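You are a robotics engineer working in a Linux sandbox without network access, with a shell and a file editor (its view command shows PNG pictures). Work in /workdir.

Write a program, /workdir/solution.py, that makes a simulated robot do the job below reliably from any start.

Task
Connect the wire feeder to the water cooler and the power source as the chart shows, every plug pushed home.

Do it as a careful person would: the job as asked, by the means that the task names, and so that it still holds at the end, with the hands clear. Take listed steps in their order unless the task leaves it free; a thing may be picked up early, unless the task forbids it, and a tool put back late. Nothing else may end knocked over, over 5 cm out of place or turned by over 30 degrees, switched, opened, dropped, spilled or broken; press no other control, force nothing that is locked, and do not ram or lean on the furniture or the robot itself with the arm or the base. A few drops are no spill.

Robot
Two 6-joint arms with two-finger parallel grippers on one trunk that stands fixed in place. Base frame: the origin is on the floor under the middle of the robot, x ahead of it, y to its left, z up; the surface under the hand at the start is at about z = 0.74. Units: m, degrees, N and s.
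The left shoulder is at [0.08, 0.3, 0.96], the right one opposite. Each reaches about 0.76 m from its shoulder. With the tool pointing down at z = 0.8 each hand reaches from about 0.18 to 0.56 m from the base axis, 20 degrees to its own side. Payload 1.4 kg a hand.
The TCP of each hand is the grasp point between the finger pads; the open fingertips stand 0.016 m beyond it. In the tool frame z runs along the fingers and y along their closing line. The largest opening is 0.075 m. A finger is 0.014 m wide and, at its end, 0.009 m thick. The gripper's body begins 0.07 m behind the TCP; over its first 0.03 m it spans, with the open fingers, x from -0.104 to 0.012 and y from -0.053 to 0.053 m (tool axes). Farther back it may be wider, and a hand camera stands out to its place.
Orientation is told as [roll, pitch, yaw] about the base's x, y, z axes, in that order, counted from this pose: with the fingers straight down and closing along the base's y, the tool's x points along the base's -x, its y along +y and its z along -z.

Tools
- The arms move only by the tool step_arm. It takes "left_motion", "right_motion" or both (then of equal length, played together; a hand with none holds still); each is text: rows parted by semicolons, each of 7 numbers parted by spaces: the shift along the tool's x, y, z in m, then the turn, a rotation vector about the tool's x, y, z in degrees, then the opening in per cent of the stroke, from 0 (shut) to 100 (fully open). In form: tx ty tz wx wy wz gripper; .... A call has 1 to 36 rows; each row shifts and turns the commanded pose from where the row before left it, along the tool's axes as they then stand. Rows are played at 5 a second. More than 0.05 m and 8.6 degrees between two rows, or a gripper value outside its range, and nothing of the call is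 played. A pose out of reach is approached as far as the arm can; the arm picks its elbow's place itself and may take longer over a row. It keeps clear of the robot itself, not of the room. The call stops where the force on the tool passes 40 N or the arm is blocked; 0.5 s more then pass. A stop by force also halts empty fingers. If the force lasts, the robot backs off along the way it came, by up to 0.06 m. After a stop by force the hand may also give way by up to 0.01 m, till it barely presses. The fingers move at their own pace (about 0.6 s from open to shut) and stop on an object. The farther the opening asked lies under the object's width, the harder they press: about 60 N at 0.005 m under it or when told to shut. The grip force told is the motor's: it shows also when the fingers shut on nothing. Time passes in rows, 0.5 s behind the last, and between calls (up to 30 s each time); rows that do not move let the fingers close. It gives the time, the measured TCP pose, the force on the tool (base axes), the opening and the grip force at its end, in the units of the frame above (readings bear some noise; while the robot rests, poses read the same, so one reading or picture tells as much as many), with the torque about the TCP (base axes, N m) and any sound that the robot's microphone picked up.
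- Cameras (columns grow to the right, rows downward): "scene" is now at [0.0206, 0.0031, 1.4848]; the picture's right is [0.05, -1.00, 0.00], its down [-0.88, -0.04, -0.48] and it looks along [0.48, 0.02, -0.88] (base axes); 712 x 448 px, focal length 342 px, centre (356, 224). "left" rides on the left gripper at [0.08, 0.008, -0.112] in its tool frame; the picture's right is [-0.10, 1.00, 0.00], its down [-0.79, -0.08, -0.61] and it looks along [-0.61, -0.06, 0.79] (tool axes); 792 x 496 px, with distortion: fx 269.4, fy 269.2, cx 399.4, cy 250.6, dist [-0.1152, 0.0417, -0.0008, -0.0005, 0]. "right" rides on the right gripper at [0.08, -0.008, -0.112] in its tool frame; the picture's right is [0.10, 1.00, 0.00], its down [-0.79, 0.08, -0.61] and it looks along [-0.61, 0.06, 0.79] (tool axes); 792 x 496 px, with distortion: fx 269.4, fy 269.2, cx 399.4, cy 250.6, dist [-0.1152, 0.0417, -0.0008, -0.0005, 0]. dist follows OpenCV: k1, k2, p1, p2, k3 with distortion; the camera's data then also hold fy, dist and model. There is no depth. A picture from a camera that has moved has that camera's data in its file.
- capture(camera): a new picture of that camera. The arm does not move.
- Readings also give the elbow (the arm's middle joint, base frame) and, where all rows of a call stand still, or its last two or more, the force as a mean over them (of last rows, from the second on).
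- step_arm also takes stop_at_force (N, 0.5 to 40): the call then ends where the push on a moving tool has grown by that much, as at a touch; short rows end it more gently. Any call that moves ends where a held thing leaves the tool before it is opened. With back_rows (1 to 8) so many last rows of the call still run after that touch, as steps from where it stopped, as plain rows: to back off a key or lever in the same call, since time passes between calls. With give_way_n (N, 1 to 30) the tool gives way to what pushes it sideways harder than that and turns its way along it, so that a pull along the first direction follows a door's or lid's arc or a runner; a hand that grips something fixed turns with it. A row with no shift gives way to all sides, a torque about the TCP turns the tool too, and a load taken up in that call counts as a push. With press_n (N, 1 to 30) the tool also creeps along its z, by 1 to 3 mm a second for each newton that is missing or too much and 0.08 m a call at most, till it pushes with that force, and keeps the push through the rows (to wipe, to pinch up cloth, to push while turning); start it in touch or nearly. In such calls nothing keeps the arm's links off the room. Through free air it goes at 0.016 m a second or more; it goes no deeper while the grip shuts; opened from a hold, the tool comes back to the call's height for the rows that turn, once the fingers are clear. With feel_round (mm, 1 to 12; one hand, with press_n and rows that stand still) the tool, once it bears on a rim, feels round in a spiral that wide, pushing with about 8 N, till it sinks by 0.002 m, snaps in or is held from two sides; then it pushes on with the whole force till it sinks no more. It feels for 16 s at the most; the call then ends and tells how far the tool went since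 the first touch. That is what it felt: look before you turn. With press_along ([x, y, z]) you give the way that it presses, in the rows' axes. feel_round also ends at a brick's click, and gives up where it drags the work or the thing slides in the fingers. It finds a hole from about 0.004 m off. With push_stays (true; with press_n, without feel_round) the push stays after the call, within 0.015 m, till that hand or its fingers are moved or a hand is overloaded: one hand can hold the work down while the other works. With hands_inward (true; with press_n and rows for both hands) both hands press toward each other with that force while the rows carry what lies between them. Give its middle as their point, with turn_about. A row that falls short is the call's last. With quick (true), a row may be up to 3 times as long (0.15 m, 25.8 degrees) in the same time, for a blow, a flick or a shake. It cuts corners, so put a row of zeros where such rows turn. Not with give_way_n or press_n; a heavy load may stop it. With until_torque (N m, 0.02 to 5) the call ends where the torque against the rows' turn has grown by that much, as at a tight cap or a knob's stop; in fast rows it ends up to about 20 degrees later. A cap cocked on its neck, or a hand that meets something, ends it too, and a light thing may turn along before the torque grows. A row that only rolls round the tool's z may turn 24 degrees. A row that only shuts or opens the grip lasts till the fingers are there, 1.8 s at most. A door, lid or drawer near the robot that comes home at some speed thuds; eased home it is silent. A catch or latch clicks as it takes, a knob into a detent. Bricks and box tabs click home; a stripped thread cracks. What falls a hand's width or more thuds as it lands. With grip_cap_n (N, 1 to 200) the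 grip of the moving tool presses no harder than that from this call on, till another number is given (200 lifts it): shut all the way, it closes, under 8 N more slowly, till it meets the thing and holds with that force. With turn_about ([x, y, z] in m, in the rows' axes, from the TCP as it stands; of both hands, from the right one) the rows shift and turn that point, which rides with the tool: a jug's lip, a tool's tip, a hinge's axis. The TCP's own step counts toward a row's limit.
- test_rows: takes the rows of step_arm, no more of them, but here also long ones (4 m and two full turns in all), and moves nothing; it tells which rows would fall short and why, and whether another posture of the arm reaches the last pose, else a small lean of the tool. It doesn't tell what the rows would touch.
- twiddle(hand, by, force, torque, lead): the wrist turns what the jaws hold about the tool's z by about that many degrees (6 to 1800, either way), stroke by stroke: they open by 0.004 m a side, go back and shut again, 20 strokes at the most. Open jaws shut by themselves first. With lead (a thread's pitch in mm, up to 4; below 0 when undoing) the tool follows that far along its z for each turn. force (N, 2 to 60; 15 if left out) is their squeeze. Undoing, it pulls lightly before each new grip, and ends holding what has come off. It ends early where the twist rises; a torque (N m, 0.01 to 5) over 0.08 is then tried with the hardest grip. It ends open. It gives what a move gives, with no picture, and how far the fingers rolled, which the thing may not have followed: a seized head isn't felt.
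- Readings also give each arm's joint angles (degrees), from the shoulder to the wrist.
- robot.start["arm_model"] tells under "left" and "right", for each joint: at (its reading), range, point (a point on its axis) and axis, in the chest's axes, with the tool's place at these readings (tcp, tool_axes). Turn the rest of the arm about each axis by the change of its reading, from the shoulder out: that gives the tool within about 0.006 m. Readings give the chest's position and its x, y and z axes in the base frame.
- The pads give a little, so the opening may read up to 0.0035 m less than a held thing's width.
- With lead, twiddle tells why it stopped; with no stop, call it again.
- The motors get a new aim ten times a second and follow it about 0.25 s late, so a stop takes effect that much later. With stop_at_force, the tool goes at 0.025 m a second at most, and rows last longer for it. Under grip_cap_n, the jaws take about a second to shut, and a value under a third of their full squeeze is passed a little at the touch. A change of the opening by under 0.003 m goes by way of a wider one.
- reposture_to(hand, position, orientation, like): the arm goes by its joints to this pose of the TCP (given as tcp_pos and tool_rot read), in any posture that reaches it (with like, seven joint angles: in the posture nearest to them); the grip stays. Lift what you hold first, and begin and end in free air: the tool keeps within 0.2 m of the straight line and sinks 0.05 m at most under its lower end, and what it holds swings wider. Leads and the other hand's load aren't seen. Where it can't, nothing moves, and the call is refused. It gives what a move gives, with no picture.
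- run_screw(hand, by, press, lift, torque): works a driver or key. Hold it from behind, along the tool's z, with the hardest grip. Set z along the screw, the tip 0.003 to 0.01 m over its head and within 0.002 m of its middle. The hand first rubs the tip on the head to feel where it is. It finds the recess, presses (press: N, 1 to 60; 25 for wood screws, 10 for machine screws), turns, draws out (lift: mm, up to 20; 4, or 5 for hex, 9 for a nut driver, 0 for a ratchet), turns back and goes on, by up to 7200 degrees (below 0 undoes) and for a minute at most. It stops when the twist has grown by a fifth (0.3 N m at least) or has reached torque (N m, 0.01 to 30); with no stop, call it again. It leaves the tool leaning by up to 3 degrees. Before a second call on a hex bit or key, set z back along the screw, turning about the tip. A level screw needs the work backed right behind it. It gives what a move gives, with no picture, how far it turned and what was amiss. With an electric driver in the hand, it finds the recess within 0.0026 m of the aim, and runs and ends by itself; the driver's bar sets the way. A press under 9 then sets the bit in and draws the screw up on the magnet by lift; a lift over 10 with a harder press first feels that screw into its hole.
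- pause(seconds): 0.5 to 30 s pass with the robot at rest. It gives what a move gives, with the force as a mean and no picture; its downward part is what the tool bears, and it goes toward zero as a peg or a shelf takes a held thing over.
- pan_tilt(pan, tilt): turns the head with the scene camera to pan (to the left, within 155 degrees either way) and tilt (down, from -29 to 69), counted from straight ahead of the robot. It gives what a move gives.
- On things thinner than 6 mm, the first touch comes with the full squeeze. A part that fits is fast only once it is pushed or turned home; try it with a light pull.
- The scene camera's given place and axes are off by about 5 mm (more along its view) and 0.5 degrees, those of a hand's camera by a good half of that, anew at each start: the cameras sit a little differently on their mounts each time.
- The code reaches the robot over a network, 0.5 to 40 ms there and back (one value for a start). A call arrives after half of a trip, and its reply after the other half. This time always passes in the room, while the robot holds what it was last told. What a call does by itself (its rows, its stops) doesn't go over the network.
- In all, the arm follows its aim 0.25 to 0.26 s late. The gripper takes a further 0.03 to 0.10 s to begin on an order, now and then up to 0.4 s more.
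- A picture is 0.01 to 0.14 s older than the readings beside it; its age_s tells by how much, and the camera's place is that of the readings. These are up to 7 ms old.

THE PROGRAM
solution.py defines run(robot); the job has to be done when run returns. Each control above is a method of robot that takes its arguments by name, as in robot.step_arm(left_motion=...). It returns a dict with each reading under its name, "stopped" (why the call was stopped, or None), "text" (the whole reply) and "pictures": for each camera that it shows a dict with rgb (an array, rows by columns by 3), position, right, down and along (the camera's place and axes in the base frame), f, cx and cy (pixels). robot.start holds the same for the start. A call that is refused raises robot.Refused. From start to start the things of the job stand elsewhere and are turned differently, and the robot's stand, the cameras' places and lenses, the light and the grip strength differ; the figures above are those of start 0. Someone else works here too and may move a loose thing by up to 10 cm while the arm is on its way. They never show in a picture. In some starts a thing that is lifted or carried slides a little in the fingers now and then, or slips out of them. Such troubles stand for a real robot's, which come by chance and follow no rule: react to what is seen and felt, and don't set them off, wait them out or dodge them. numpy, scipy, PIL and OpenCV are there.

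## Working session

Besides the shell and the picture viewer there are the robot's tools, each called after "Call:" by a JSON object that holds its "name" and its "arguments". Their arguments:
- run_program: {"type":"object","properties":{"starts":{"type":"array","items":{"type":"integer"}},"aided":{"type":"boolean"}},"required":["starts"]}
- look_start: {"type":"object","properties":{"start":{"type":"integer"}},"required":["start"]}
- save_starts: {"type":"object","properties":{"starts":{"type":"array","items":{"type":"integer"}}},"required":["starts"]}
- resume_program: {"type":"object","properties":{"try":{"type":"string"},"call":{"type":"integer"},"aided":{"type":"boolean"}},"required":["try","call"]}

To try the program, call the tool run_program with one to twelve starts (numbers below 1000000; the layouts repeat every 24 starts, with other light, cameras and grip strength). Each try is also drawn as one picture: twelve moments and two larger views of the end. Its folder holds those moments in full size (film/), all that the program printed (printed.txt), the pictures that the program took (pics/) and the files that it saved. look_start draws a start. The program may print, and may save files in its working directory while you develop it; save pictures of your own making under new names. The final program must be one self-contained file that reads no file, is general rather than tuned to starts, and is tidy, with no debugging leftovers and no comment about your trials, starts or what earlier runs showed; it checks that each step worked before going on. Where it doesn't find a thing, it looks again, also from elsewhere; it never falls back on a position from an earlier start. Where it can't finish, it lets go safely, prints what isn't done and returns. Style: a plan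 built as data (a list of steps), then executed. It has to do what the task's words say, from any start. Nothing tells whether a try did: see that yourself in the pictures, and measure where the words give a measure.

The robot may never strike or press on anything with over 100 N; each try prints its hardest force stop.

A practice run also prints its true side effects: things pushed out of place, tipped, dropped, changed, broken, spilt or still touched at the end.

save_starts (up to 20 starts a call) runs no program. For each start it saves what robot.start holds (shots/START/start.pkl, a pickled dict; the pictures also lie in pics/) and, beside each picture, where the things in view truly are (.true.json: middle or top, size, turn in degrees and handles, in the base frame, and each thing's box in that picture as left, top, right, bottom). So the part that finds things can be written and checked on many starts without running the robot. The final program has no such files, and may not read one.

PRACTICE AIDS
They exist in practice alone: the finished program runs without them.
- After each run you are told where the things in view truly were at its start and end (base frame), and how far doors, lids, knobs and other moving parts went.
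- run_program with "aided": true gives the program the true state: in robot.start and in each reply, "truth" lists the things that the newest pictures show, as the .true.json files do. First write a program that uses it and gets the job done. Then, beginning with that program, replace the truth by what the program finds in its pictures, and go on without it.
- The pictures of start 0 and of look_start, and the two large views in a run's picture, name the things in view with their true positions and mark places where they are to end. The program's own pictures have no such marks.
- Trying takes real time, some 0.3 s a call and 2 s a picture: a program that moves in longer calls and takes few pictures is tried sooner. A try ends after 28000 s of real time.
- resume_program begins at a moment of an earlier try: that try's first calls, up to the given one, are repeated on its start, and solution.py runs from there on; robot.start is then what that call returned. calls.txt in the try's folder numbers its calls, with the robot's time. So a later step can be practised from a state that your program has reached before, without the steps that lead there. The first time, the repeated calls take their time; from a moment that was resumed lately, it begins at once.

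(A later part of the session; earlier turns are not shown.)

```bash
cd /workdir; cat src/p4_leads.py
```

```text
# ------------------------------------------------------------------------------ plugs and cables

SPINE_STEP = 0.012


def parts_met(lead, plugs, origin, rays):
    """For each plug pose (at its tip, x ahead) and each ray, the part that it meets first, or -1."""
    start = apply(np.swapaxes(plugs.axes, -1, -2), origin - plugs.at).astype(np.float32)
    ox, oy, oz = start.T[..., None]
    dx, dy, dz = np.moveaxis((np.swapaxes(plugs.axes, -1, -2) @ rays.T).astype(np.float32), 1, 0)
    square = dy * dy + dz * dz
    closest = -(oy * dy + oz * dz) / square
    miss = (oy * dz - oz * dy) ** 2 / square
    nearest, met = np.full(dx.shape, np.inf, np.float32), np.full(dx.shape, -1)
    for index, (front, back, first, last, _) in enumerate(lead.parts):
        half = np.sqrt(np.maximum((((first + last) / 2 * MM) ** 2 - miss) / square, 0))
        a, b = (-front * MM - ox) / dx, (-back * MM - ox) / dx
        enter = np.maximum(closest - half, np.minimum(a, b))
        hit = (enter < np.minimum(closest + half, np.maximum(a, b))) & (enter < nearest)
        nearest, met = np.where(hit, enter, nearest), np.where(hit, index, met)
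    return met


def fit_plug(view, evidence, lead, pose_at, spread, firmness=0.0):
    """Fits a plug's shape, posed by pose_at(x), to the picture. Returns its pose and a match from -1 to 1."""
    guess = pose_at(np.zeros((1, len(spread))))[0]
    room = lead.radius + 2 * spread[1] + 0.002
    uv, _ = view.project(guess.points(grid((-lead.length - 0.016, 0.008), (-room, room), (-room, room))))
    near = np.zeros(view.robot.shape, np.uint8)
    fill_hull(near, uv)
    rows, columns = np.nonzero(near)
    if len(rows) < 20:
        return guess, 0.0
    pick = RANDOM.integers(len(rows), size=2500)
    uv = np.column_stack([columns[pick], rows[pick]]) + RANDOM.uniform(-0.5, 0.5, (len(pick), 2))
    rays = view.rays_at(uv)
    gains = np.array([sample(evidence[part[4]], uv) for part in lead.parts] + [np.zeros(len(uv))])
    area = max(1, (parts_met(lead, guess[None], view.pose.at, rays) >= 0).sum())

    def match(x):
        met = parts_met(lead, pose_at(x), view.pose.at, rays)
        return 2 * gains[met, np.arange(len(uv))].sum(1) / area

    best, _ = climb(lambda x: match(x) - firmness * np.square(x / spread).sum(1), np.zeros(len(spread)), spread,
                    rounds=8, keep=5, brood=14)
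    return pose_at(best[None])[0], float(match(best[None])[0])


def plug_probes(lead):
    """(behind the tip, to the side, toward the camera, weight) of test points on and round a plug, by look."""
    probes = {part[4]: [] for part in lead.parts}
    for front, back, first, last, look in lead.parts:
        radius, body = (first + last) / 2 * MM, first * MM > 0.9 * lead.radius and look == lead.look
        for behind in np.linspace(front + 3, back - 3, 4 if body else 2) * MM:
            probes[look].append((behind, 0, radius, 1 if body else 1.5))
            for way in (-1, 1):
                if body:
                    probes[look].append((behind, way * 0.65 * radius, 0.75 * radius, 1))
                    probes[look].append((behind, way * (radius + 0.004), 0, -0.5))
                elif look == lead.look or front == 0:
                    probes[lead.look].append((behind, way * (radius + 0.005), 0, -0.5))
    probes[lead.look].append((-0.006, 0, 0, -1))
    return {look: np.array(points) for look, points in probes.items()}


@dataclass
class Sighting:
    """One end of a lead: poses along it from the plug's tip backward, and which of them were seen."""
    plug: Pose
    match: float
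    spine: Pose
    behind: np.ndarray
    shown: np.ndarray
    bench: "Bench" = field(repr=False)

    @property
    def seen(self):
        return self.match > 0


class Bench:
    """What one picture shows of the bench top."""

    def __init__(self, view, calibration, seated=()):
        self.view = view
        rays = view.rays(2)
        reach = (TABLE + 0.015 - view.pose.at[2]) / np.minimum(rays[..., 2], -1e-3)
        cooler = calibration.panel("cooler")
        zone = Box(cooler, (-0.40, -0.98, -0.1), (0.16, WALL, 0.1))
        hidden = zone.distance(view.pose.at + rays * reach[..., None]) > 0
        for box in calibration.boxes(seated):
            hidden |= box.hit_by(view.pose.at, rays) < reach
        self.hidden = (view.enlarged(hidden) | view.robot) > 0
        self.evidence = view.evidence(self.hidden, 0.5)

    def shows(self, look, points):
        """From -1 to 1: whether these points have that look; 0 where they cannot be seen."""
        uv, inside = self.view.project(points)
        return 2 * sample(self.evidence[look], uv) * inside

    def spill(self, look, points):
        """From 0 to 1: whether that look, or one like it, goes on at these points beside a lead."""
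        return sample(self.view.looks["neutral" if look in ("dark", "light") else look], self.view.project(points)[0])

    def spots(self, look, height, radius, count):
        """Places on the bench, the thickest patches of that look first."""
        rows, columns = np.nonzero(self.evidence[look] > 0.1)
        if len(rows) == 0:
            return np.zeros((0, 3))
        pick = RANDOM.permutation(len(rows))[:20000]
        rays = self.view.rays_at(np.column_stack([columns[pick], rows[pick]]))
        points = self.view.pose.at + rays * ((height - self.view.pose.at[2]) / np.minimum(rays[:, 2:], -1e-3))
        points = points[np.unique(np.rint(points / 0.005), axis=0, return_index=True)[1]]
        ring = spin(2, np.arange(8) * np.pi / 4)[..., 0]
        inner, outer = (self.shows(look, points[:, None] + k * radius * ring).mean(1) for k in (0.7, 3))
        return points[np.argsort(0.6 * outer - inner)[:count]]

    def plugs(self, lead, near=None):
        """The plugs of this lead that lie in view, as (pose, match), the best first."""
        height, probes = TABLE + lead.radius, plug_probes(lead)
        middle = np.array([-next(part[0] + part[1] for part in lead.parts if part[4] == lead.look) / 2 * MM, 0, 0])

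        def pose_at(x):
            return level(x[:, 0], x[:, 1], height, x[:, 2]) @ Pose(-middle, np.eye(3))

        def score(x):
            plugs = pose_at(x)
            aside = unit(np.cross(plugs.ahead, self.view.pose.at - plugs.at))
            frames = Pose(plugs.at, np.stack([-plugs.ahead, aside, np.cross(aside, plugs.ahead)], -1))
            return sum(self.shows(look, frames.points(at[:, :3])) @ at[:, 3] for look, at in probes.items())

        spots = self.spots(lead.look, height, lead.radius, 300)
        if near is not None:
            spots = spots[np.linalg.norm(spots - near, axis=1) < 0.17]
        starts = np.array([(x, y, heading) for x, y, _ in spots for heading in np.arange(20) * np.pi / 10])
        marks = score(starts) if len(starts) else np.zeros(0)
        found = []
        while len(found) < 3 and (marks > 0).any():
            close = np.linalg.norm(starts[:, :2] - starts[np.argmax(marks), :2], axis=1) < 0.03
            x, _ = climb(score, starts[close], [0.003, 0.003, 6 * DEG], rounds=5)
            marks[close | (np.linalg.norm(starts[:, :2] - x[:2], axis=1) < 0.03)] = -1
            plug, match = fit_plug(self.view, self.evidence, lead, lambda d: pose_at(x + d),
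                                   np.array([0.002, 0.002, 3 * DEG]), 0.001)
            flanks = grid(-lead.length * np.array([0.1, 0.4, 0.7, 1]), np.array([-1, 1]) * (lead.radius + 0.01), [0])
            found.append((plug, match - self.spill(lead.look, plug.points(flanks)).mean()))
        found.sort(key=lambda plug: -plug[1])
        middles = [plug.points([middle])[0] for plug, _ in found]
        return [found[i] for i in range(len(found))
                if all(np.linalg.norm(middles[i] - better) > 0.035 for better in middles[:i])]

    def trace(self, lead, start, length):
        """Follows a cable along the x of the start pose. Returns poses along it and how well each shows."""
        height, side = TABLE + lead.cable_radius, lead.cable_radius + 0.007
        paths = np.array([[[start.at[0], start.at[1], start.heading, 0, 0]]])
        marks = np.zeros(1)
        bends = np.arange(-4, 5) * 5 * DEG
        for _ in range(round(length / SPINE_STEP)):
            parent, bend = np.repeat(np.arange(len(paths)), len(bends)), np.tile(bends, len(paths))
            x, y, heading, last_bend, _ = paths[parent, -1].T
            heading = heading + bend
            step = level(x + SPINE_STEP * np.cos(heading), y + SPINE_STEP * np.sin(heading), height, heading)
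            shown = self.shows(lead.look, step.points([(-0.006, 0, 0), (0, 0.002, 0), (0, -0.002, 0)])).mean(1)
            spill = self.spill(lead.look, step.points([(0, side, 0), (0, -side, 0)])).max(1)
            shown = np.where(shown > 0, shown * (1 - 0.9 * spill), np.maximum(shown, -0.5))
            marks = marks[parent] + shown - 2 * bend ** 2 - 2 * (bend - last_bend) ** 2
            paths = np.concatenate([paths[parent], np.column_stack([step.at[:, :2], heading, bend, shown])[:, None]], 1)
            order = np.argsort(-marks)
            cells = np.rint(paths[order, -1, :3] / [0.003, 0.003, 8 * DEG])
            keep = order[np.sort(np.unique(cells, axis=0, return_index=True)[1])[:120]]
            paths, marks = paths[keep], marks[keep]
        x, y, heading, _, shown = paths[0, 1:].T
        return level(x, y, height, heading), shown

    def sighting(self, lead, plug, match):
        """A plug in view with the cable behind it."""
        rear = plug @ level(-lead.length, 0, 0, np.pi)
        cable, shown = self.trace(lead, rear, CABLE_LENGTH)
        on_plug = np.arange(lead.pin + 0.014, lead.length - 0.004, 0.008)
        spine = level(*np.vstack([plug.at - on_plug[:, None] * plug.ahead, cable.at]).T,
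                      np.r_[np.full(len(on_plug), plug.heading), cable.heading + np.pi])
        behind = np.r_[on_plug, lead.length + SPINE_STEP * np.arange(1, len(shown) + 1)]
        return Sighting(plug, match, spine, behind, np.r_[np.ones(len(on_plug)), shown] > 0.3, self)

    def lost_ends(self, lead):
        """Where a cable in view passes out of sight, each taken as an end with its plug just beyond."""
        spots = self.spots(lead.look, TABLE + lead.cable_radius, lead.cable_radius, 300)
        if len(spots) < 10:
            return []
        index, heading = grid(np.arange(len(spots)), np.arange(18) * np.pi / 18).T
        seeds = level(*spots[index.astype(int)].T, heading)
        shown = self.shows(lead.look, seeds.points(grid(np.arange(-0.03, 0.031, 0.006), (-0.011, 0, 0.011), [0])))
        seed = seeds[np.argmax(shown.reshape(len(index), -1, 3).mean(1) @ [-0.5, 1, -0.5])]
        ends = []
        for way in (0, np.pi):
            cable, shown = self.trace(lead, seed @ level(0, 0, 0, way), CABLE_LENGTH)
            last = np.argmax(np.cumsum(shown - 0.15))
            end = self.sighting(lead, cable[last] @ level(lead.length + 0.01, 0, 0, 0), 0.0)
            end.shown &= end.behind > lead.length
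            if end.shown.sum() > 6:
                ends.append(end)
        return ends

    def cable_near(self, lead, pose):
        """The stretch of cable that lies nearest to where it is expected, and how well it shows."""
        along = np.linspace(-0.025, 0.025, 9)

        def pose_at(x):
            return pose @ level(0, x[:, 0], 0, x[:, 1])

        def score(x):
            stretch = pose_at(x)
            on = self.shows(lead.look, stretch.points(grid(along, np.array([-0.7, 0, 0.7]) * lead.cable_radius, [0])))
            beside = self.spill(lead.look, stretch.points(grid(along, np.array([-2, 2]) * lead.cable_radius, [0])))
            return on.mean(1) - beside.mean(1) - 4 * np.abs(x[:, 0])

        x, shown = climb(score, grid(np.arange(-0.03, 0.031, 0.002), np.arange(-24, 25, 8) * DEG), [0.001, 3 * DEG], 4)
        return pose_at(x[None])[0], shown

    def clutter(self, lead, poses, radius):
        """From 0 to 1: how much of other leads lies where the fingers would come down beside these poses."""
        aside = (np.asarray(radius)[..., None] + [0.005, 0.010])[..., None] * [-1, 1]
        local = np.stack(np.broadcast_arrays(np.array([-0.006, 0.002, 0.01])[:, None, None], aside[..., None, :, :], 0), -1)
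        points = poses.points(local.reshape(local.shape[:-4] + (-1, 3)))
        points[..., 2] = TABLE + 0.006
        looks = {other.look for other in LEADS.values()} - {lead.look}
        return np.minimum(3 * np.max([self.shows(look, points) for look in looks], 0).clip(0).mean(-1), 1)
```

```bash
cd /workdir; cat dev/harness.py dev/x3.py dev/last.py; cat solution.py
```

```text
"""dev harness: logs calls, snapshots the job; solution.py sets options and calls run"""
import sys,pickle,time,copy,functools,traceback,io,builtins
sys.path.insert(0,'/workdir/dev')
import sol; from sol import *
np.set_printoptions(precision=4,suppress=True,linewidth=200)
class Proxy:
    def __init__(s,robot,n=0):
        s.r=robot; s.start=robot.start; s.Refused=robot.Refused; s.n=n; s.log=[]; s.last=robot.start; s.truth=robot.start.get('truth')
    def __getattr__(s,name):
        if name.startswith('__'): raise AttributeError(name)
        def call(**kw):
            r=getattr(s.r,name)(**kw); s.n+=1
            if 'time_s' in r: s.last=r
            if 'truth' in r and name=='capture': s.truth=r['truth']
            s.log.append((s.n,name,kw,{k:v for k,v in r.items() if k!='pictures'}))
            for l in r['text'].split('\n'):
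                if l and not l.startswith(('left_','right_','time_s','chest','head','truth','left joints','right joints','picture','stops so')) and name!='capture': say('   |',l[:120])
            return r
        return call
P=None; LOG=[None]; FAIL=[]
def say(*a):
    if LOG[0] is None: LOG[0]=open('log.txt','w')
    print(f'[{P.n} {P.last["time_s"]:.0f}s]',*a,file=LOG[0],flush=True)
def told(*a): say('!!',*a); FAIL.append(a)
class Pk(pickle.Pickler):
    def persistent_id(s,o):
        if o is P: return 'robot'
        if isinstance(o,(Bench,View)): return 'none'
class Un(pickle.Unpickler):
    def persistent_load(s,i): return P if i=='robot' else None
def snap(job,tag,extra=None):
    with open(f'snap_{P.n:03d}_{tag}.pkl','wb') as f: Pk(f).dump((job,extra))
def load(f): return Un(open(f,'rb')).load()
def wrap(cls,name,before=None,after=None):
    f=getattr(cls,name)
    def g(self,*a,**k):
        if before: before(self,*a,**k)
        r=f(self,*a,**k)
        if after: after(self,r,*a,**k)
        return r
    setattr(cls,name,g)
def tplug(colour,near):
    c=[t for t in (P.truth or []) if t['name']==colour+' plug' and 'centre' in t]
    return min(c,key=lambda t:np.linalg.norm(np.array(t['centre'])-near)) if c else None
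def cmp(colour,plug):
    c=plug.at-plug.ahead*LEADS[colour].length/2; t=tplug(colour,c)
    return '' if t is None else f"truth-est {np.round((np.array(t['centre'])-c)@plug.axes*1e3,1)} yaw {(t['yaw']-plug.heading/DEG)%180-90:.1f} tilt {t['tilt']}"
def hs(h): return f"{h.side} {h.machine or 'MOVE'} at {h.spine.at[:2].round(3)} hd {h.spine.heading/DEG:.0f} s {h.behind:.3f} lean {h.lean/DEG:.0f} roll {h.roll/DEG:.0f} m {h.merit*1e3:.1f} match {h.sighting.match:.2f}"
VERB=[0]
def hooks():
    sol.print=told
    wrap(Job,'choose_hold',after=lambda j,h,*a:say('hold',h.colour,hs(h),cmp(h.colour,h.sighting.plug)))
    wrap(Job,'aim_again',after=lambda j,h,h0:say('aimed' if h is not h0 else 'BLIND',np.round((h0.spine.inverse()@h.spine).at[:2]*1e3,1),f'{(h.spine.heading-h0.spine.heading)/DEG:.1f}',cmp(h.colour,h.spine@level(h.behind,0,0,0)) if h.machine else ''))
    f=sol.better_place
    def bp(*a):
        r=f(*a); say('   to',r and hs(r)); return r
    sol.better_place=bp
    def grip(b,r,side,o):
        if o==0:
            j=JOB[0]; e=j.hold.tools[0].inverse()@j.tool(side); say('shut',b.opening[side],'F',b.force[side],'tool err',np.round((j.tool(side).at-j.hold.tools[0].at)@j.hold.spine.axes*1e3,1),np.round(turn_vector(e.axes)/DEG,1))
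    wrap(Body,'set_grip',after=grip)
    def lk(j,v,cam,*a,**k):
        if cam!='scene':
            d=j.drift[cam]; t=j.calibration.true_tool(cam,j.body.read[cam])
            if VERB[0]>1 or not v.anchored: say('look',cam,v.anchored,'drift',np.round(((d@t).at-t.at)*1e3,1),np.round(turn_vector(d.axes)/DEG,2),np.round(j.calibration.state[Calibration.SLOTS[cam]][:6]/DEG,1))
        elif not v.anchored or min(v.shares)<0.5: say('look scene',v.anchored,np.round(v.shares,2))
        snap(j,'look',(cam,v.pose))
    wrap(Job,'look',after=lk)
    def ih(j,held,side,lead,h0):
        snap(j,'inhand',(side,h0,held)); h=j.hold; nom=nominal_plug(h.lead,h.roll).inverse()
        say('in hand',np.round((nom@h0).at*1e3,1),'seen',np.round((h0.inverse()@held).at*1e3,1),np.round(turn_vector(h0.axes.T@held.axes)/DEG,1),cmp(h.colour,j.tool(h.side)@held),'op',j.body.opening[side])
    wrap(Job,'see_plug_in_hand',after=ih)
    def wt(j,v,side,plug):
        if v is None: say('NO WATCH')
        else: snap(j,'watch',(side,v.pose,plug))
    wrap(Job,'watch',after=wt)
    def ph(j,side,lead,mouth,held): snap(j,'push',(side,lead,mouth,held)); PUSH[:]=[side,mouth,held]; say('push roll',round(np.arcsin(mouth.axes[2,1])/DEG))
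    def done(*a):
        if TIPS: say('   tips',''.join(TIPS))
        PUSH.clear(); TIPS.clear()
    wrap(Job,'push_home',before=ph,after=done)
    def pl(b,r,side,*a,**k):
        if PUSH and JOB[0].hold is not None and (VERB[0] or b.heard):
            t=PUSH[1].inverse()@JOB[0].tool(side)@PUSH[2]; TIPS.append('(%.1f %.1f %.1f %.0fN)'%(*((JOB[0].tool(side)@PUSH[2]).at-PUSH[1].at)@spin(2,PUSH[1].heading)*1e3,-b.force[side]@PUSH[1].ahead))
    wrap(Body,'play',after=pl)
    wrap(Job,'let_go',before=done)
    wrap(Job,'leads_in_order',after=lambda j,r:say('order',r,'arms',j.arms,'mounted',j.mounted))
    def cn(j,colour):
        snap(j,'step',colour); say('==',colour,len(j.seated),f'real {time.time()-T0:.0f}')
        if time.time()-T0>LIMIT[0]: raise TimeoutError
    wrap(Job,'connect',before=cn)
    wrap(Job,'__init__',after=lambda j,*a:JOB.__setitem__(0,j))
JOB=[None];TIPS=[];PUSH=[];T0=time.time();LIMIT=[1e9]
def start(robot,resume=None,verbose=0):
    global P
    VERB[0]=verbose; hooks()
    P=Proxy(robot,int(resume.split('snap_')[1].split('_')[0]) if resume else 0)
    if resume: JOB[0],extra=load(resume); return JOB[0],extra
    return None,None
def judge(job):
    P.capture(camera='scene'); out=[]
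    for colour,lead in LEADS.items():
        for m,_ in CHART[colour]:
            s=job.calibration.socket(m,colour); c=s.at+s.ahead*(lead.pin-lead.length/2); t=tplug(colour,c)
            e=None if t is None else (np.array(t['centre'])-c)@s.axes*1e3
            ok=e is not None and np.abs(e).max()<5; say('end',colour,m,(colour,m) in job.seated,None if e is None else e.round(1))
            if not ok or (colour,m) not in job.seated: out.append(colour+'/'+m[0])
    return out
def run(robot,verbose=1,limit=1200):
    LIMIT[0]=limit; start(robot,None,verbose)
    try: sol.run(P)
    except TimeoutError: print('TIMEOUT')
    except Exception: traceback.print_exc(file=LOG[0]); print(traceback.format_exc()[-400:])
    finally:
        miss=judge(JOB[0]) if P.truth else '?'; print('seated',len(JOB[0].seated),'missing',miss,'setbacks',len(FAIL),f'real {time.time()-T0:.0f} cpu {time.process_time():.0f}'); finish()
def finish(): pickle.dump(P.log,open('log.pkl','wb'))
import harness as H
from harness import *
def by_truth(job,side,lead,held):
    job.look(side); pl=job.tool(side)@held; job.watch(other(side),pl); c=pl.at-pl.ahead*lead.length/2; t=tplug(job.hold.colour,c)
    e=(np.array(t['centre'])-c)@job.tool(side).axes; say('truth',np.round((np.array(t['centre'])-c)@pl.axes*1e3,1),t['tilt'])
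    e=e-held.ahead*(e@held.ahead)*0.0
    return held.moved(e*[1,0,1])
def prelay(job,colour):
    lead=LEADS[colour]; bench=job.bench('scene'); F=job.calibration.panel('feeder'); rooms={s:job.room(s) for s in job.arms}
    S=[bench.sighting(lead,p,m) for p,m in bench.plugs(lead) if m>PLUG_MATCH]; s=min(S,key=lambda s:(F.inverse()@s.plug).at[1])
    hold=max([h for h in moving_holds(rooms['right'],colour,s) if h.behind<lead.length and h.spine.ahead@s.plug.ahead>0],key=lambda h:h.merit)
    tgt=F@level(-0.09,-0.53,hold.spine.at[2]-SOCKET_ROW,-70*DEG); say('prelay',hs(hold),room_to_grasp(rooms['right'],tgt,hold.radius,hold.lean,hold.roll))
    try: job.pick_up(hold); job.hold=replace(job.hold,spine=tgt)
    except Setback as e: say('!!',e)
    job.clear_hands()
def run(robot):
    Job.see_plug_in_hand=by_truth; sol.TRIES=3; Job.prelay=prelay
    tk=Job.takers
    Job.takers=lambda j,rooms,c:[t for t in tk(j,rooms,c) if t[1]=='feeder' or (c,'feeder') in j.seated]
    sol.make_plan=lambda colours:[('connect','green')]*2+[('connect','grey')]*2+[('prelay','black')]+[('connect','black')]*2
    H.run(robot,1,1100)
import sys,glob,os
from PIL import Image, ImageDraw
# last scene picture(s) of runs:  last.py cols scale run[:k]...
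c=int(sys.argv[1]); sc=float(sys.argv[2]); ims=[]
for a in sys.argv[3:]:
    run,_,ks=a.partition(':'); d=glob.glob(f'/workdir/runs/{run}')[0]
    F=sorted(glob.glob(d+'/pics/*scene.png'),key=lambda f:int(os.path.basename(f).split('_')[0]))
    for k in (range(2,len(F)) if ks=='all' else [int(k) for k in (ks or '-1').split(',')]):
        im=Image.open(F[k]).convert('RGB').crop((130,110,600,390)); im=im.resize((int(im.width*sc),int(im.height*sc)),Image.BICUBIC); ImageDraw.Draw(im).text((3,3),f'{run} {k} {os.path.basename(F[k])[:4]}',fill=(255,255,0)); ims.append(im)
W,H=ims[0].size; g=Image.new('RGB',(W*c,H*((len(ims)+c-1)//c)))
for i,im in enumerate(ims): g.paste(im,(W*(i%c),H*(i//c)))
g.save('/workdir/dev/g.png')
import sys; sys.path.insert(0,'/workdir/dev')
import x3
def run(robot): x3.run(robot)
```

```bash
cd /workdir; for s in 1 2; do echo "=== $s"; cut -c1-230 runs/018_start$s/log.txt | grep -v "| heard: snap" | head -90; done
```

```text
=== 1
[0 0s] look scene True [0.8  0.71 0.47]
[10 20s] order ['blue', 'green', 'red', 'grey', 'black'] arms ['left', 'right'] mounted {'right', 'left'}
[10 20s] == green 0 real 44
[11 20s] hold green right feeder at [0.366 0.088] hd 88 s 0.053 lean 47 roll 0 m 10.5 match 0.80 truth-est [1.7 0.8 0. ] yaw 10.4 tilt 90
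[13 31s] aimed [ 0.  -0.6] 0.5 truth-est [1.7 1.2 0. ] yaw 9.9 tilt 90
[16 36s] shut 0.0159 F [-4.1 -7.4 10.3] tool err [6.  3.5 5.5] [-1.1 -1.7  0.3]
[21 46s] truth [ 1.   0.5 -0.2] 90
[21 46s] in hand [-6.4  0.  -6.9] seen [ 1.   0.  -0.2] [0. 0. 0.] truth-est [ 0.1  0.8 -0.1] yaw -8.0 tilt 90 op 0.0159
[22 50s] push roll 0
[33 63s]    tips (-6.9 -1.1 0.1 1N)(-5.1 0.6 -0.0 1N)(-5.8 0.7 0.0 1N)(1.2 0.6 1.4 9N)(1.1 0.3 0.2 4N)(3.9 -1.9 0.5 0N)(6.8 -2.0 1.1 3N)(10.9 -1.4 1.9 8N)(14.5 -1.8 2.3 16N)(19.3 -2.1 3.1 18N)(15.5 -1.9 0.9 -0N)
[36 68s] == green 1 real 126
[37 68s] hold green right power at [ 0.299 -0.367] hd -91 s 0.053 lean 47 roll 0 m 13.9 match 0.53 truth-est [1.8 1.6 0. ] yaw 1.1 tilt 90
[39 74s] aimed [ 0.  -0.8] 1.9 truth-est [1.9 1.6 0. ] yaw -0.8 tilt 90
[42 79s] shut 0.016 F [1.  4.1 5.7] tool err [ 2.   1.8 -0.7] [-0.4 -0.8  0.1]
[47 89s] truth [ 5.2 -0.4 -0.5] 91
[47 89s] in hand [-2.1  0.  -0. ] seen [ 5.2  0.  -0.5] [0. 0. 0.] truth-est [-0.1 -0.5  0.2] yaw 0.7 tilt 91 op 0.016
[48 92s] push roll 0
[57 107s]    tips (-8.4 -1.3 -2.1 -1N)(-5.2 1.6 1.0 3N)(-5.2 -0.8 0.9 -1N)(4.4 -0.7 0.8 3N)(7.0 -0.5 1.0 5N)(11.7 -1.0 1.9 6N)(17.0 -0.6 2.7 13N)(21.7 -0.5 4.0 21N)(17.2 -0.8 -0.4 5N)
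[60 112s] == grey 2 real 232
[61 112s] hold grey left feeder at [ 0.286 -0.286] hd -92 s 0.050 lean 48 roll 0 m -2.7 match 0.53 truth-est [-0.5  0.   0. ] yaw -3.1 tilt 90
[63 120s] aimed [0.1 1.1] -4.1 truth-est [-0.5  0.3  0. ] yaw 0.9 tilt 90
[65 124s]    | stopped in row 2 (left hand): the force on the tool passed its limit at 40 N (the readings are from after the stop); the
[65 124s] !! The grey lead: the left arm stopped: stopped in row 2 (left hand): the force on the tool passed its limit at 40 N (the readings are from after the stop); the commanded pose is now the measured one
[68 129s] hold grey right feeder at [0.304 0.178] hd 89 s 0.050 lean 48 roll 0 m -5.9 match 0.49 truth-est [0.6 1.  0. ] yaw -0.5 tilt 90
[70 137s] aimed [-0.   1.2] 0.1 truth-est [ 0.6 -0.3  0. ] yaw -0.6 tilt 90
[73 142s] shut 0.0216 F [-0.7 -3.   3.4] tool err [2.  0.1 0.9] [-0.4 -0.4 -0.2]
[78 151s] truth [0.  1.  0.9] 90
[78 151s] in hand [-2.1  0.  -1.2] seen [0.  0.  0.9] [0. 0. 0.] truth-est [0.1 1.2 0.1] yaw -17.0 tilt 90 op 0.0215
[79 155s] push roll 0
[89 167s]    tips (-6.5 -2.0 -0.2 1N)(-5.2 1.3 0.5 2N)(-6.4 0.7 -1.1 1N)(3.4 0.8 1.1 -1N)(5.8 1.0 1.3 8N)(8.1 1.0 0.8 6N)(10.2 0.5 1.9 8N)(13.9 0.7 2.1 15N)(16.5 0.4 2.5 23N)(13.2 0.5 -0.3 4N)
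[92 171s] == grey 3 real 346
[93 171s] hold grey right power at [ 0.266 -0.366] hd -78 s 0.050 lean 48 roll 0 m 14.4 match 0.62 truth-est [1.2 2.1 0. ] yaw -1.0 tilt 91
[95 177s] aimed [-0.   0.6] 1.1 truth-est [1.3 1.1 0. ] yaw -2.1 tilt 91
[98 182s] shut 0.0224 F [-1.8  0.8 18. ] tool err [ 0.5  1.6 -0.9] [ 0.   0.  -0.3]
[103 192s] truth [ 3.1 -0.  -0.3] 94
[103 192s] in hand [-0.5  0.   0.9] seen [ 3.1  0.  -0.3] [0. 0. 0.] truth-est [0.  0.2 0. ] yaw -8.0 tilt 94 op 0.0224
[104 195s] push roll -5
[116 210s]    tips (-7.7 0.1 -0.8 2N)(-4.1 0.2 0.8 2N)(-5.5 -0.8 -0.2 1N)(2.7 0.3 0.2 2N)(3.4 0.6 -0.3 10N)(5.1 2.6 -0.5 1N)(6.3 3.2 -0.7 7N)(7.9 3.3 -0.9 5N)(10.4 2.7 -0.2 13N)(14.5 3.0 1.3 9N)(17.5 3.4 1.7 25N)(13.8 1.5 -1.9 9N)
[120 214s] prelay right MOVE at [ 0.222 -0.267] hd -93 s 0.034 lean 0 roll -15 m -15.2 match 0.77 -1.0
[122 220s] aimed [-0.   0.8] 0.7 
[125 225s] shut 0.0247 F [ 3.7 -4.6 24.4] tool err [-2.   2.9  0.6] [-0.8  1.  -0. ]
[126 226s] !! Clearing the hands: a place is out of the right arm's reach
[126 226s] !! Clearing the hands: a place is out of the right arm's reach
[126 226s] !! Clearing the hands: a place is out of the right arm's reach
[126 226s] !! Clearing the hands: a place is out of the right arm's reach
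[126 226s] == black 4 real 435
[127 226s] hold black left MOVE at [0.242 0.268] hd 88 s 0.034 lean 0 roll 0 m -10.7 match 0.87 truth-est [1.  0.9 0. ] yaw 1.0 tilt 90
[127 226s]    to left MOVE at [0.302 0.268] hd 88 s 0.034 lean 0 roll 0 m -10.7 match 0.87
[129 232s] aimed [-0.   0.5] 0.8 
[132 237s] shut 0.0249 F [-1.4  5.3 25.2] tool err [-0.9  0.2  1.2] [-0.3  0.8  0.2]
[140 250s] hold black right feeder at [ 0.555 -0.509] hd -17 s 0.062 lean 46 roll 0 m -8.0 match 0.70 truth-est [-258.  147.  310.] yaw -47.5 tilt 120
[141 256s]    | heard: thud, thud, thud
[142 256s] look right False drift [0. 0. 0.] [0. 0. 0.] [-0.3  0.5  1.  -7.3 -0.6  1.9]
[142 256s] !! The black lead: it is not where it was seen
[144 260s] hold black right feeder at [ 0.578 -0.699] hd -9 s 0.062 lean 46 roll -15 m 5.4 match 0.54 truth-est [-775.3  165.4 -740. ] yaw 13.9 tilt 90
[146 265s] look right False drift [-0.  0.  0.] [0. 0. 0.] [-0.3  0.5  1.  -7.3 -0.6  1.9]
[146 265s] !! The black lead: it is not where it was seen
[147 269s] == black 4 real 498
[148 269s] hold black right feeder at [ 0.579 -0.694] hd -8 s 0.062 lean 46 roll -7 m 10.1 match 0.48 truth-est [-773.6  169.9 -740. ] yaw 13.2 tilt 90
[150 275s] look right False drift [-0.  0. -0.] [0. 0. 0.] [-0.3  0.5  1.  -7.3 -0.6  1.9]
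[150 275s] !! The black lead: it is not where it was seen
[152 279s] hold black right feeder at [ 0.573 -0.686] hd -10 s 0.062 lean 46 roll -7 m 11.8 match 0.52 truth-est [-770.5  143.6 -740. ] yaw 14.6 tilt 90
[154 285s] look right False drift [-0.  0. -0.] [0. 0. 0.] [-0.3  0.5  1.  -7.3 -0.6  1.9]
[154 285s] !! The black lead: it is not where it was seen
[156 290s] hold black right MOVE at [ 0.517 -0.676] hd -23 s 0.034 lean 40 roll 0 m -17.0 match 0.26 truth-est [ 714.2   17.4 -740. ] yaw 27.7 tilt 90
[156 290s]    to right MOVE at [ 0.307 -0.466] hd 67 s 0.034 lean 40 roll 0 m -17.0 match 0.26
[158 296s] look right False drift [-0.  0.  0.] [0. 0. 0.] [-0.3  0.5  1.  -7.3 -0.6  1.9]
[158 296s] !! The black lead: it is not where it was seen
[160 302s] end blue feeder False [ -53. -238.  -46.]
[160 302s] end blue cooler False [-57.   62.6 -46. ]
[160 302s] end red feeder False [-130.8  243.9 -106. ]
[160 302s] end red cooler False [-118.5   72.2  -46. ]
[160 302s] end green feeder True [0.6 1.3 0. ]
[160 302s] end green power True [1.2 1.3 0. ]
[160 302s] end grey feeder True [-2.1  1.4  0. ]
[160 302s] end grey power True [-1.4  1.3 -1. ]
[160 302s] end black feeder False [-632.3 -285.9 -782. ]
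[160 302s] end black power False [-611.5  -58.2 -782. ]
=== 2
[0 0s] look scene True [0.77 0.88 0.17]
[10 22s] order ['blue', 'green', 'red', 'grey', 'black'] arms ['left', 'right'] mounted {'right', 'left'}
[10 22s] == green 0 real 51
[11 22s] hold green right feeder at [ 0.359 -0.051] hd 89 s 0.053 lean 47 roll 0 m 9.1 match 0.95 truth-est [ 1.4 -1.6  0. ] yaw -5.3 tilt 90
[13 34s] aimed [ 0.  -1.4] 0.3 truth-est [ 1.3 -0.4  0. ] yaw -5.6 tilt 90
[16 38s] shut 0.016 F [ -1.3 -10.1  18.5] tool err [5.3 4.5 6.1] [-1.3 -2.7  1.7]
[21 48s] truth [ 3.6 -0.2 -1.2] 90
[21 48s] in hand [-5.9  0.  -8.2] seen [ 3.6  0.  -1.2] [0. 0. 0.] truth-est [-0.   0.3  0.1] yaw -10.8 tilt 90 op 0.016
[22 52s] push roll 0
[40 72s]    tips (-6.4 -0.9 -0.6 1N)(-5.1 -0.1 0.4 1N)(-6.0 -0.5 -1.2 -1N)(0.9 1.3 0.6 7N)(1.0 0.7 0.8 1N)(1.3 0.0 -0.1 4N)(2.2 -2.7 1.6 -0N)(3.3 -2.4 1.5 4N)(4.5 -2.6 1.8 4N)(5.4 -2.3 1.6 3N)(5.9 -2.8 1.8 6N)(3.8 -0.4 2.6 0N)(6.2
[43 76s] == green 1 real 148
[44 76s] hold green right power at [ 0.308 -0.474] hd -81 s 0.053 lean 47 roll 0 m 7.7 match 0.75 truth-est [3.9 0.5 0. ] yaw -0.7 tilt 90
[46 82s] aimed [0.  1.5] -1.0 truth-est [ 3.9 -0.6  0. ] yaw 0.2 tilt 90
[49 87s] shut 0.0 F [-2.6  1.7 18.3] tool err [20.5  0.7 16.1] [ 1.9 -7.3  1.9]
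[49 87s] !! The green lead: the fingers did not close on it alone
[53 92s] hold green right power at [ 0.308 -0.469] hd -80 s 0.053 lean 47 roll 0 m 8.3 match 0.82 truth-est [ 2.8 -0.2  0. ] yaw -1.3 tilt 90
[55 97s] aimed [0.  1.1] -1.8 truth-est [ 2.8 -0.4  0. ] yaw 0.5 tilt 90
[58 102s] shut 0.0159 F [-3.3  6.1 15.4] tool err [ 9.5 -3.5  6.6] [ 2.2 -3.8 -0.8]
[63 113s] truth [ 0.5  0.6 -1.2] 90
[63 113s] in hand [-10.5   0.   -9.3] seen [ 0.5  0.  -1.2] [0. 0. 0.] truth-est [0.2 0.3 0.2] yaw 1.8 tilt 90 op 0.0157
[64 119s] push roll 0
[87 140s]    tips (-6.1 -0.5 -0.4 1N)(0.4 0.8 -3.1 10N)(0.3 0.1 -0.7 3N)(0.2 -0.1 2.3 2N)(0.0 -0.5 2.0 2N)(-0.0 1.3 1.3 5N)(0.1 -0.9 -0.4 6N)(0.4 -1.4 0.3 3N)(0.2 0.9 0.0 4N)(0.1 1.4 -1.0 5N)(0.6 -1.2 -0.4 1N)(0.4 -2.1 1.6 2N)(-0.
[90 146s] == grey 2 real 284
[91 146s] hold grey right feeder at [ 0.293 -0.043] hd 83 s 0.050 lean 48 roll 0 m 13.5 match 0.81 truth-est [-0.6  0.2  0. ] yaw 1.6 tilt 90
[93 152s] aimed [ 0.  -0.7] 1.0 truth-est [-0.6  0.6  0. ] yaw 0.6 tilt 90
[96 158s] shut 0.022 F [-2.  -3.9  7.9] tool err [ 1.2 -0.3  0.7] [ 0.2 -1.  -0.3]
[101 168s] truth [ 1.  -0.7  0. ] 91
[101 168s] in hand [-1.3  0.  -1.6] seen [1. 0. 0.] [0. 0. 0.] truth-est [-0.1 -0.7 -0.1] yaw 51.0 tilt 91 op 0.022
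[102 172s] push roll 0
[121 186s] !! The grey lead: the plug did not find the socket
[121 186s]    tips (-7.0 -1.0 -1.4 3N)(-6.2 -0.1 -0.2 1N)(1.1 0.0 -1.2 6N)(0.7 -0.1 0.0 4N)(0.3 0.1 2.3 3N)(-0.1 0.9 1.9 4N)(0.2 0.2 1.5 3N)(0.3 -0.1 1.1 3N)(0.5 -1.0 0.7 3N)(0.4 -1.1 -0.3 4N)(-0.0 0.4 -0.0 5N)(-0.1 1.7 0.2 4N)(0.
[128 197s] hold grey right feeder at [ 0.293 -0.043] hd 82 s 0.050 lean 48 roll 0 m 14.6 match 0.87 truth-est [-0.9  0.8  0. ] yaw 0.9 tilt 90
[130 204s] aimed [ 0.  -0.8] 0.3 truth-est [-0.9  1.6  0. ] yaw 0.5 tilt 90
[133 209s] shut 0.0222 F [-0.7 -2.2  5.1] tool err [0.7 0.4 0.6] [ 0.1 -0.7 -0.1]
[138 219s] truth [-0.4 -0.1  0.3] 90
[138 219s] in hand [-0.7  0.  -1.2] seen [-0.4  0.   0.3] [0. 0. 0.] truth-est [-0.1 -0.3 -0. ] yaw 2.2 tilt 90 op 0.0222
[139 223s] push roll 0
[146 232s]    tips (-5.8 -1.1 0.1 1N)(-6.5 -0.0 -0.4 -1N)(4.1 -0.4 1.5 5N)(7.0 -0.5 1.7 12N)(9.1 -0.4 1.2 17N)(13.1 0.3 2.4 12N)(11.3 0.0 -0.4 4N)
[149 236s] == grey 3 real 440
[150 236s] hold grey right power at [ 0.261 -0.5  ] hd -82 s 0.050 lean 48 roll 0 m 14.6 match 0.66 truth-est [-0.6 -1.5  0. ] yaw -0.0 tilt 90
[152 241s] aimed [-0.  -0.2] -1.5 truth-est [-0.5 -0.8  0. ] yaw 1.5 tilt 90
[154 245s]    | stopped in row 2 (right hand): the force on the tool passed its limit at 40 N (the readings are from after the stop); th
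[154 245s] !! The grey lead: the right arm stopped: stopped in row 2 (right hand): the force on the tool passed its limit at 40 N (the readings are from after the stop); the commanded pose is now the measured one
[157 249s] hold grey right power at [ 0.268 -0.501] hd -81 s 0.050 lean 48 roll 0 m 14.7 match 0.67 truth-est [-0.8 -1.5  0. ] yaw 0.8 tilt 90
[159 254s] aimed [-0.  -0.3] -0.1 truth-est [-0.8 -1.2  0. ] yaw 0.9 tilt 90
[161 258s]    | stopped in row 2 (right hand): the force on the tool passed its limit at 40 N (the readings are from after the stop); th
[161 258s] !! The grey lead: the right arm stopped: stopped in row 2 (right hand): the force on the tool passed its limit at 40 N (the readings are from after the stop); the commanded pose is now the measured one
[164 262s] hold grey right power at [ 0.269 -0.501] hd -78 s 0.050 lean 48 roll 0 m 14.7 match 0.67 truth-est [ 0.5 -0.3  0. ] yaw -0.7 tilt 90
[166 268s] aimed [0.  1.4] -1.1 truth-est [ 0.5 -1.3  0. ] yaw 0.4 tilt 90
[168 272s]    | stopped in row 3 (right hand): the force on the tool passed its limit at 44 N (the readings are from after the stop); th
[168 272s] !! The grey lead: the right arm stopped: stopped in row 3 (right hand): the force on the tool passed its limit at 44 N (the readings are from after the stop); the commanded pose is now the measured one
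Traceback (most recent call last):
  File "/workdir/dev/harness.py", line 111, in run
    try: sol.run(P)
         ~~~~~~~^^^
  File "/workdir/dev/sol.py", line 1664, in run
    getattr(job, action)(*details)
    ~~~~~~~~~~~~~~~~~~~~^^^^^^^^^^
  File "/workdir/dev/x3.py", line 11, in prelay
    hold=max([h for h in moving_holds(rooms['right'],colour,s) if h.behind<lead.length and h.spine.ahead@s.plug.ahead>0],key=lambda h:h.merit)
ValueError: max() iterable argument is empty
[172 276s] end blue feeder False [ -16.6 -201.3  -46. ]
[172 276s] end blue cooler False [  0.6 118.8 -46. ]
[172 276s] end red feeder False [-148.1 -182.4 -106. ]
[172 276s] end red cooler False [-98.1 164.8 -46. ]
[172 276s] end green feeder True [-1.  -1.1 -1. ]
[172 276s] end green power True [-0.2 -0.9  0. ]
[172 276s] end grey feeder True [-3.1 -1.2  0. ]
[172 276s] end grey power False [-35.4 226.6   0. ]
[172 276s] end black feeder False [-218.9 -158.6  -42. ]
[172 276s] end black power False [-226.3   53.2  -42. ]
```

```bash
cd /workdir; python3 dev/last.py 4 0.9 018_start1:all; cp dev/g.png dev/g2.png; python3 dev/last.py 4 0.9 018_start7:all
```

```text
(no output)
```

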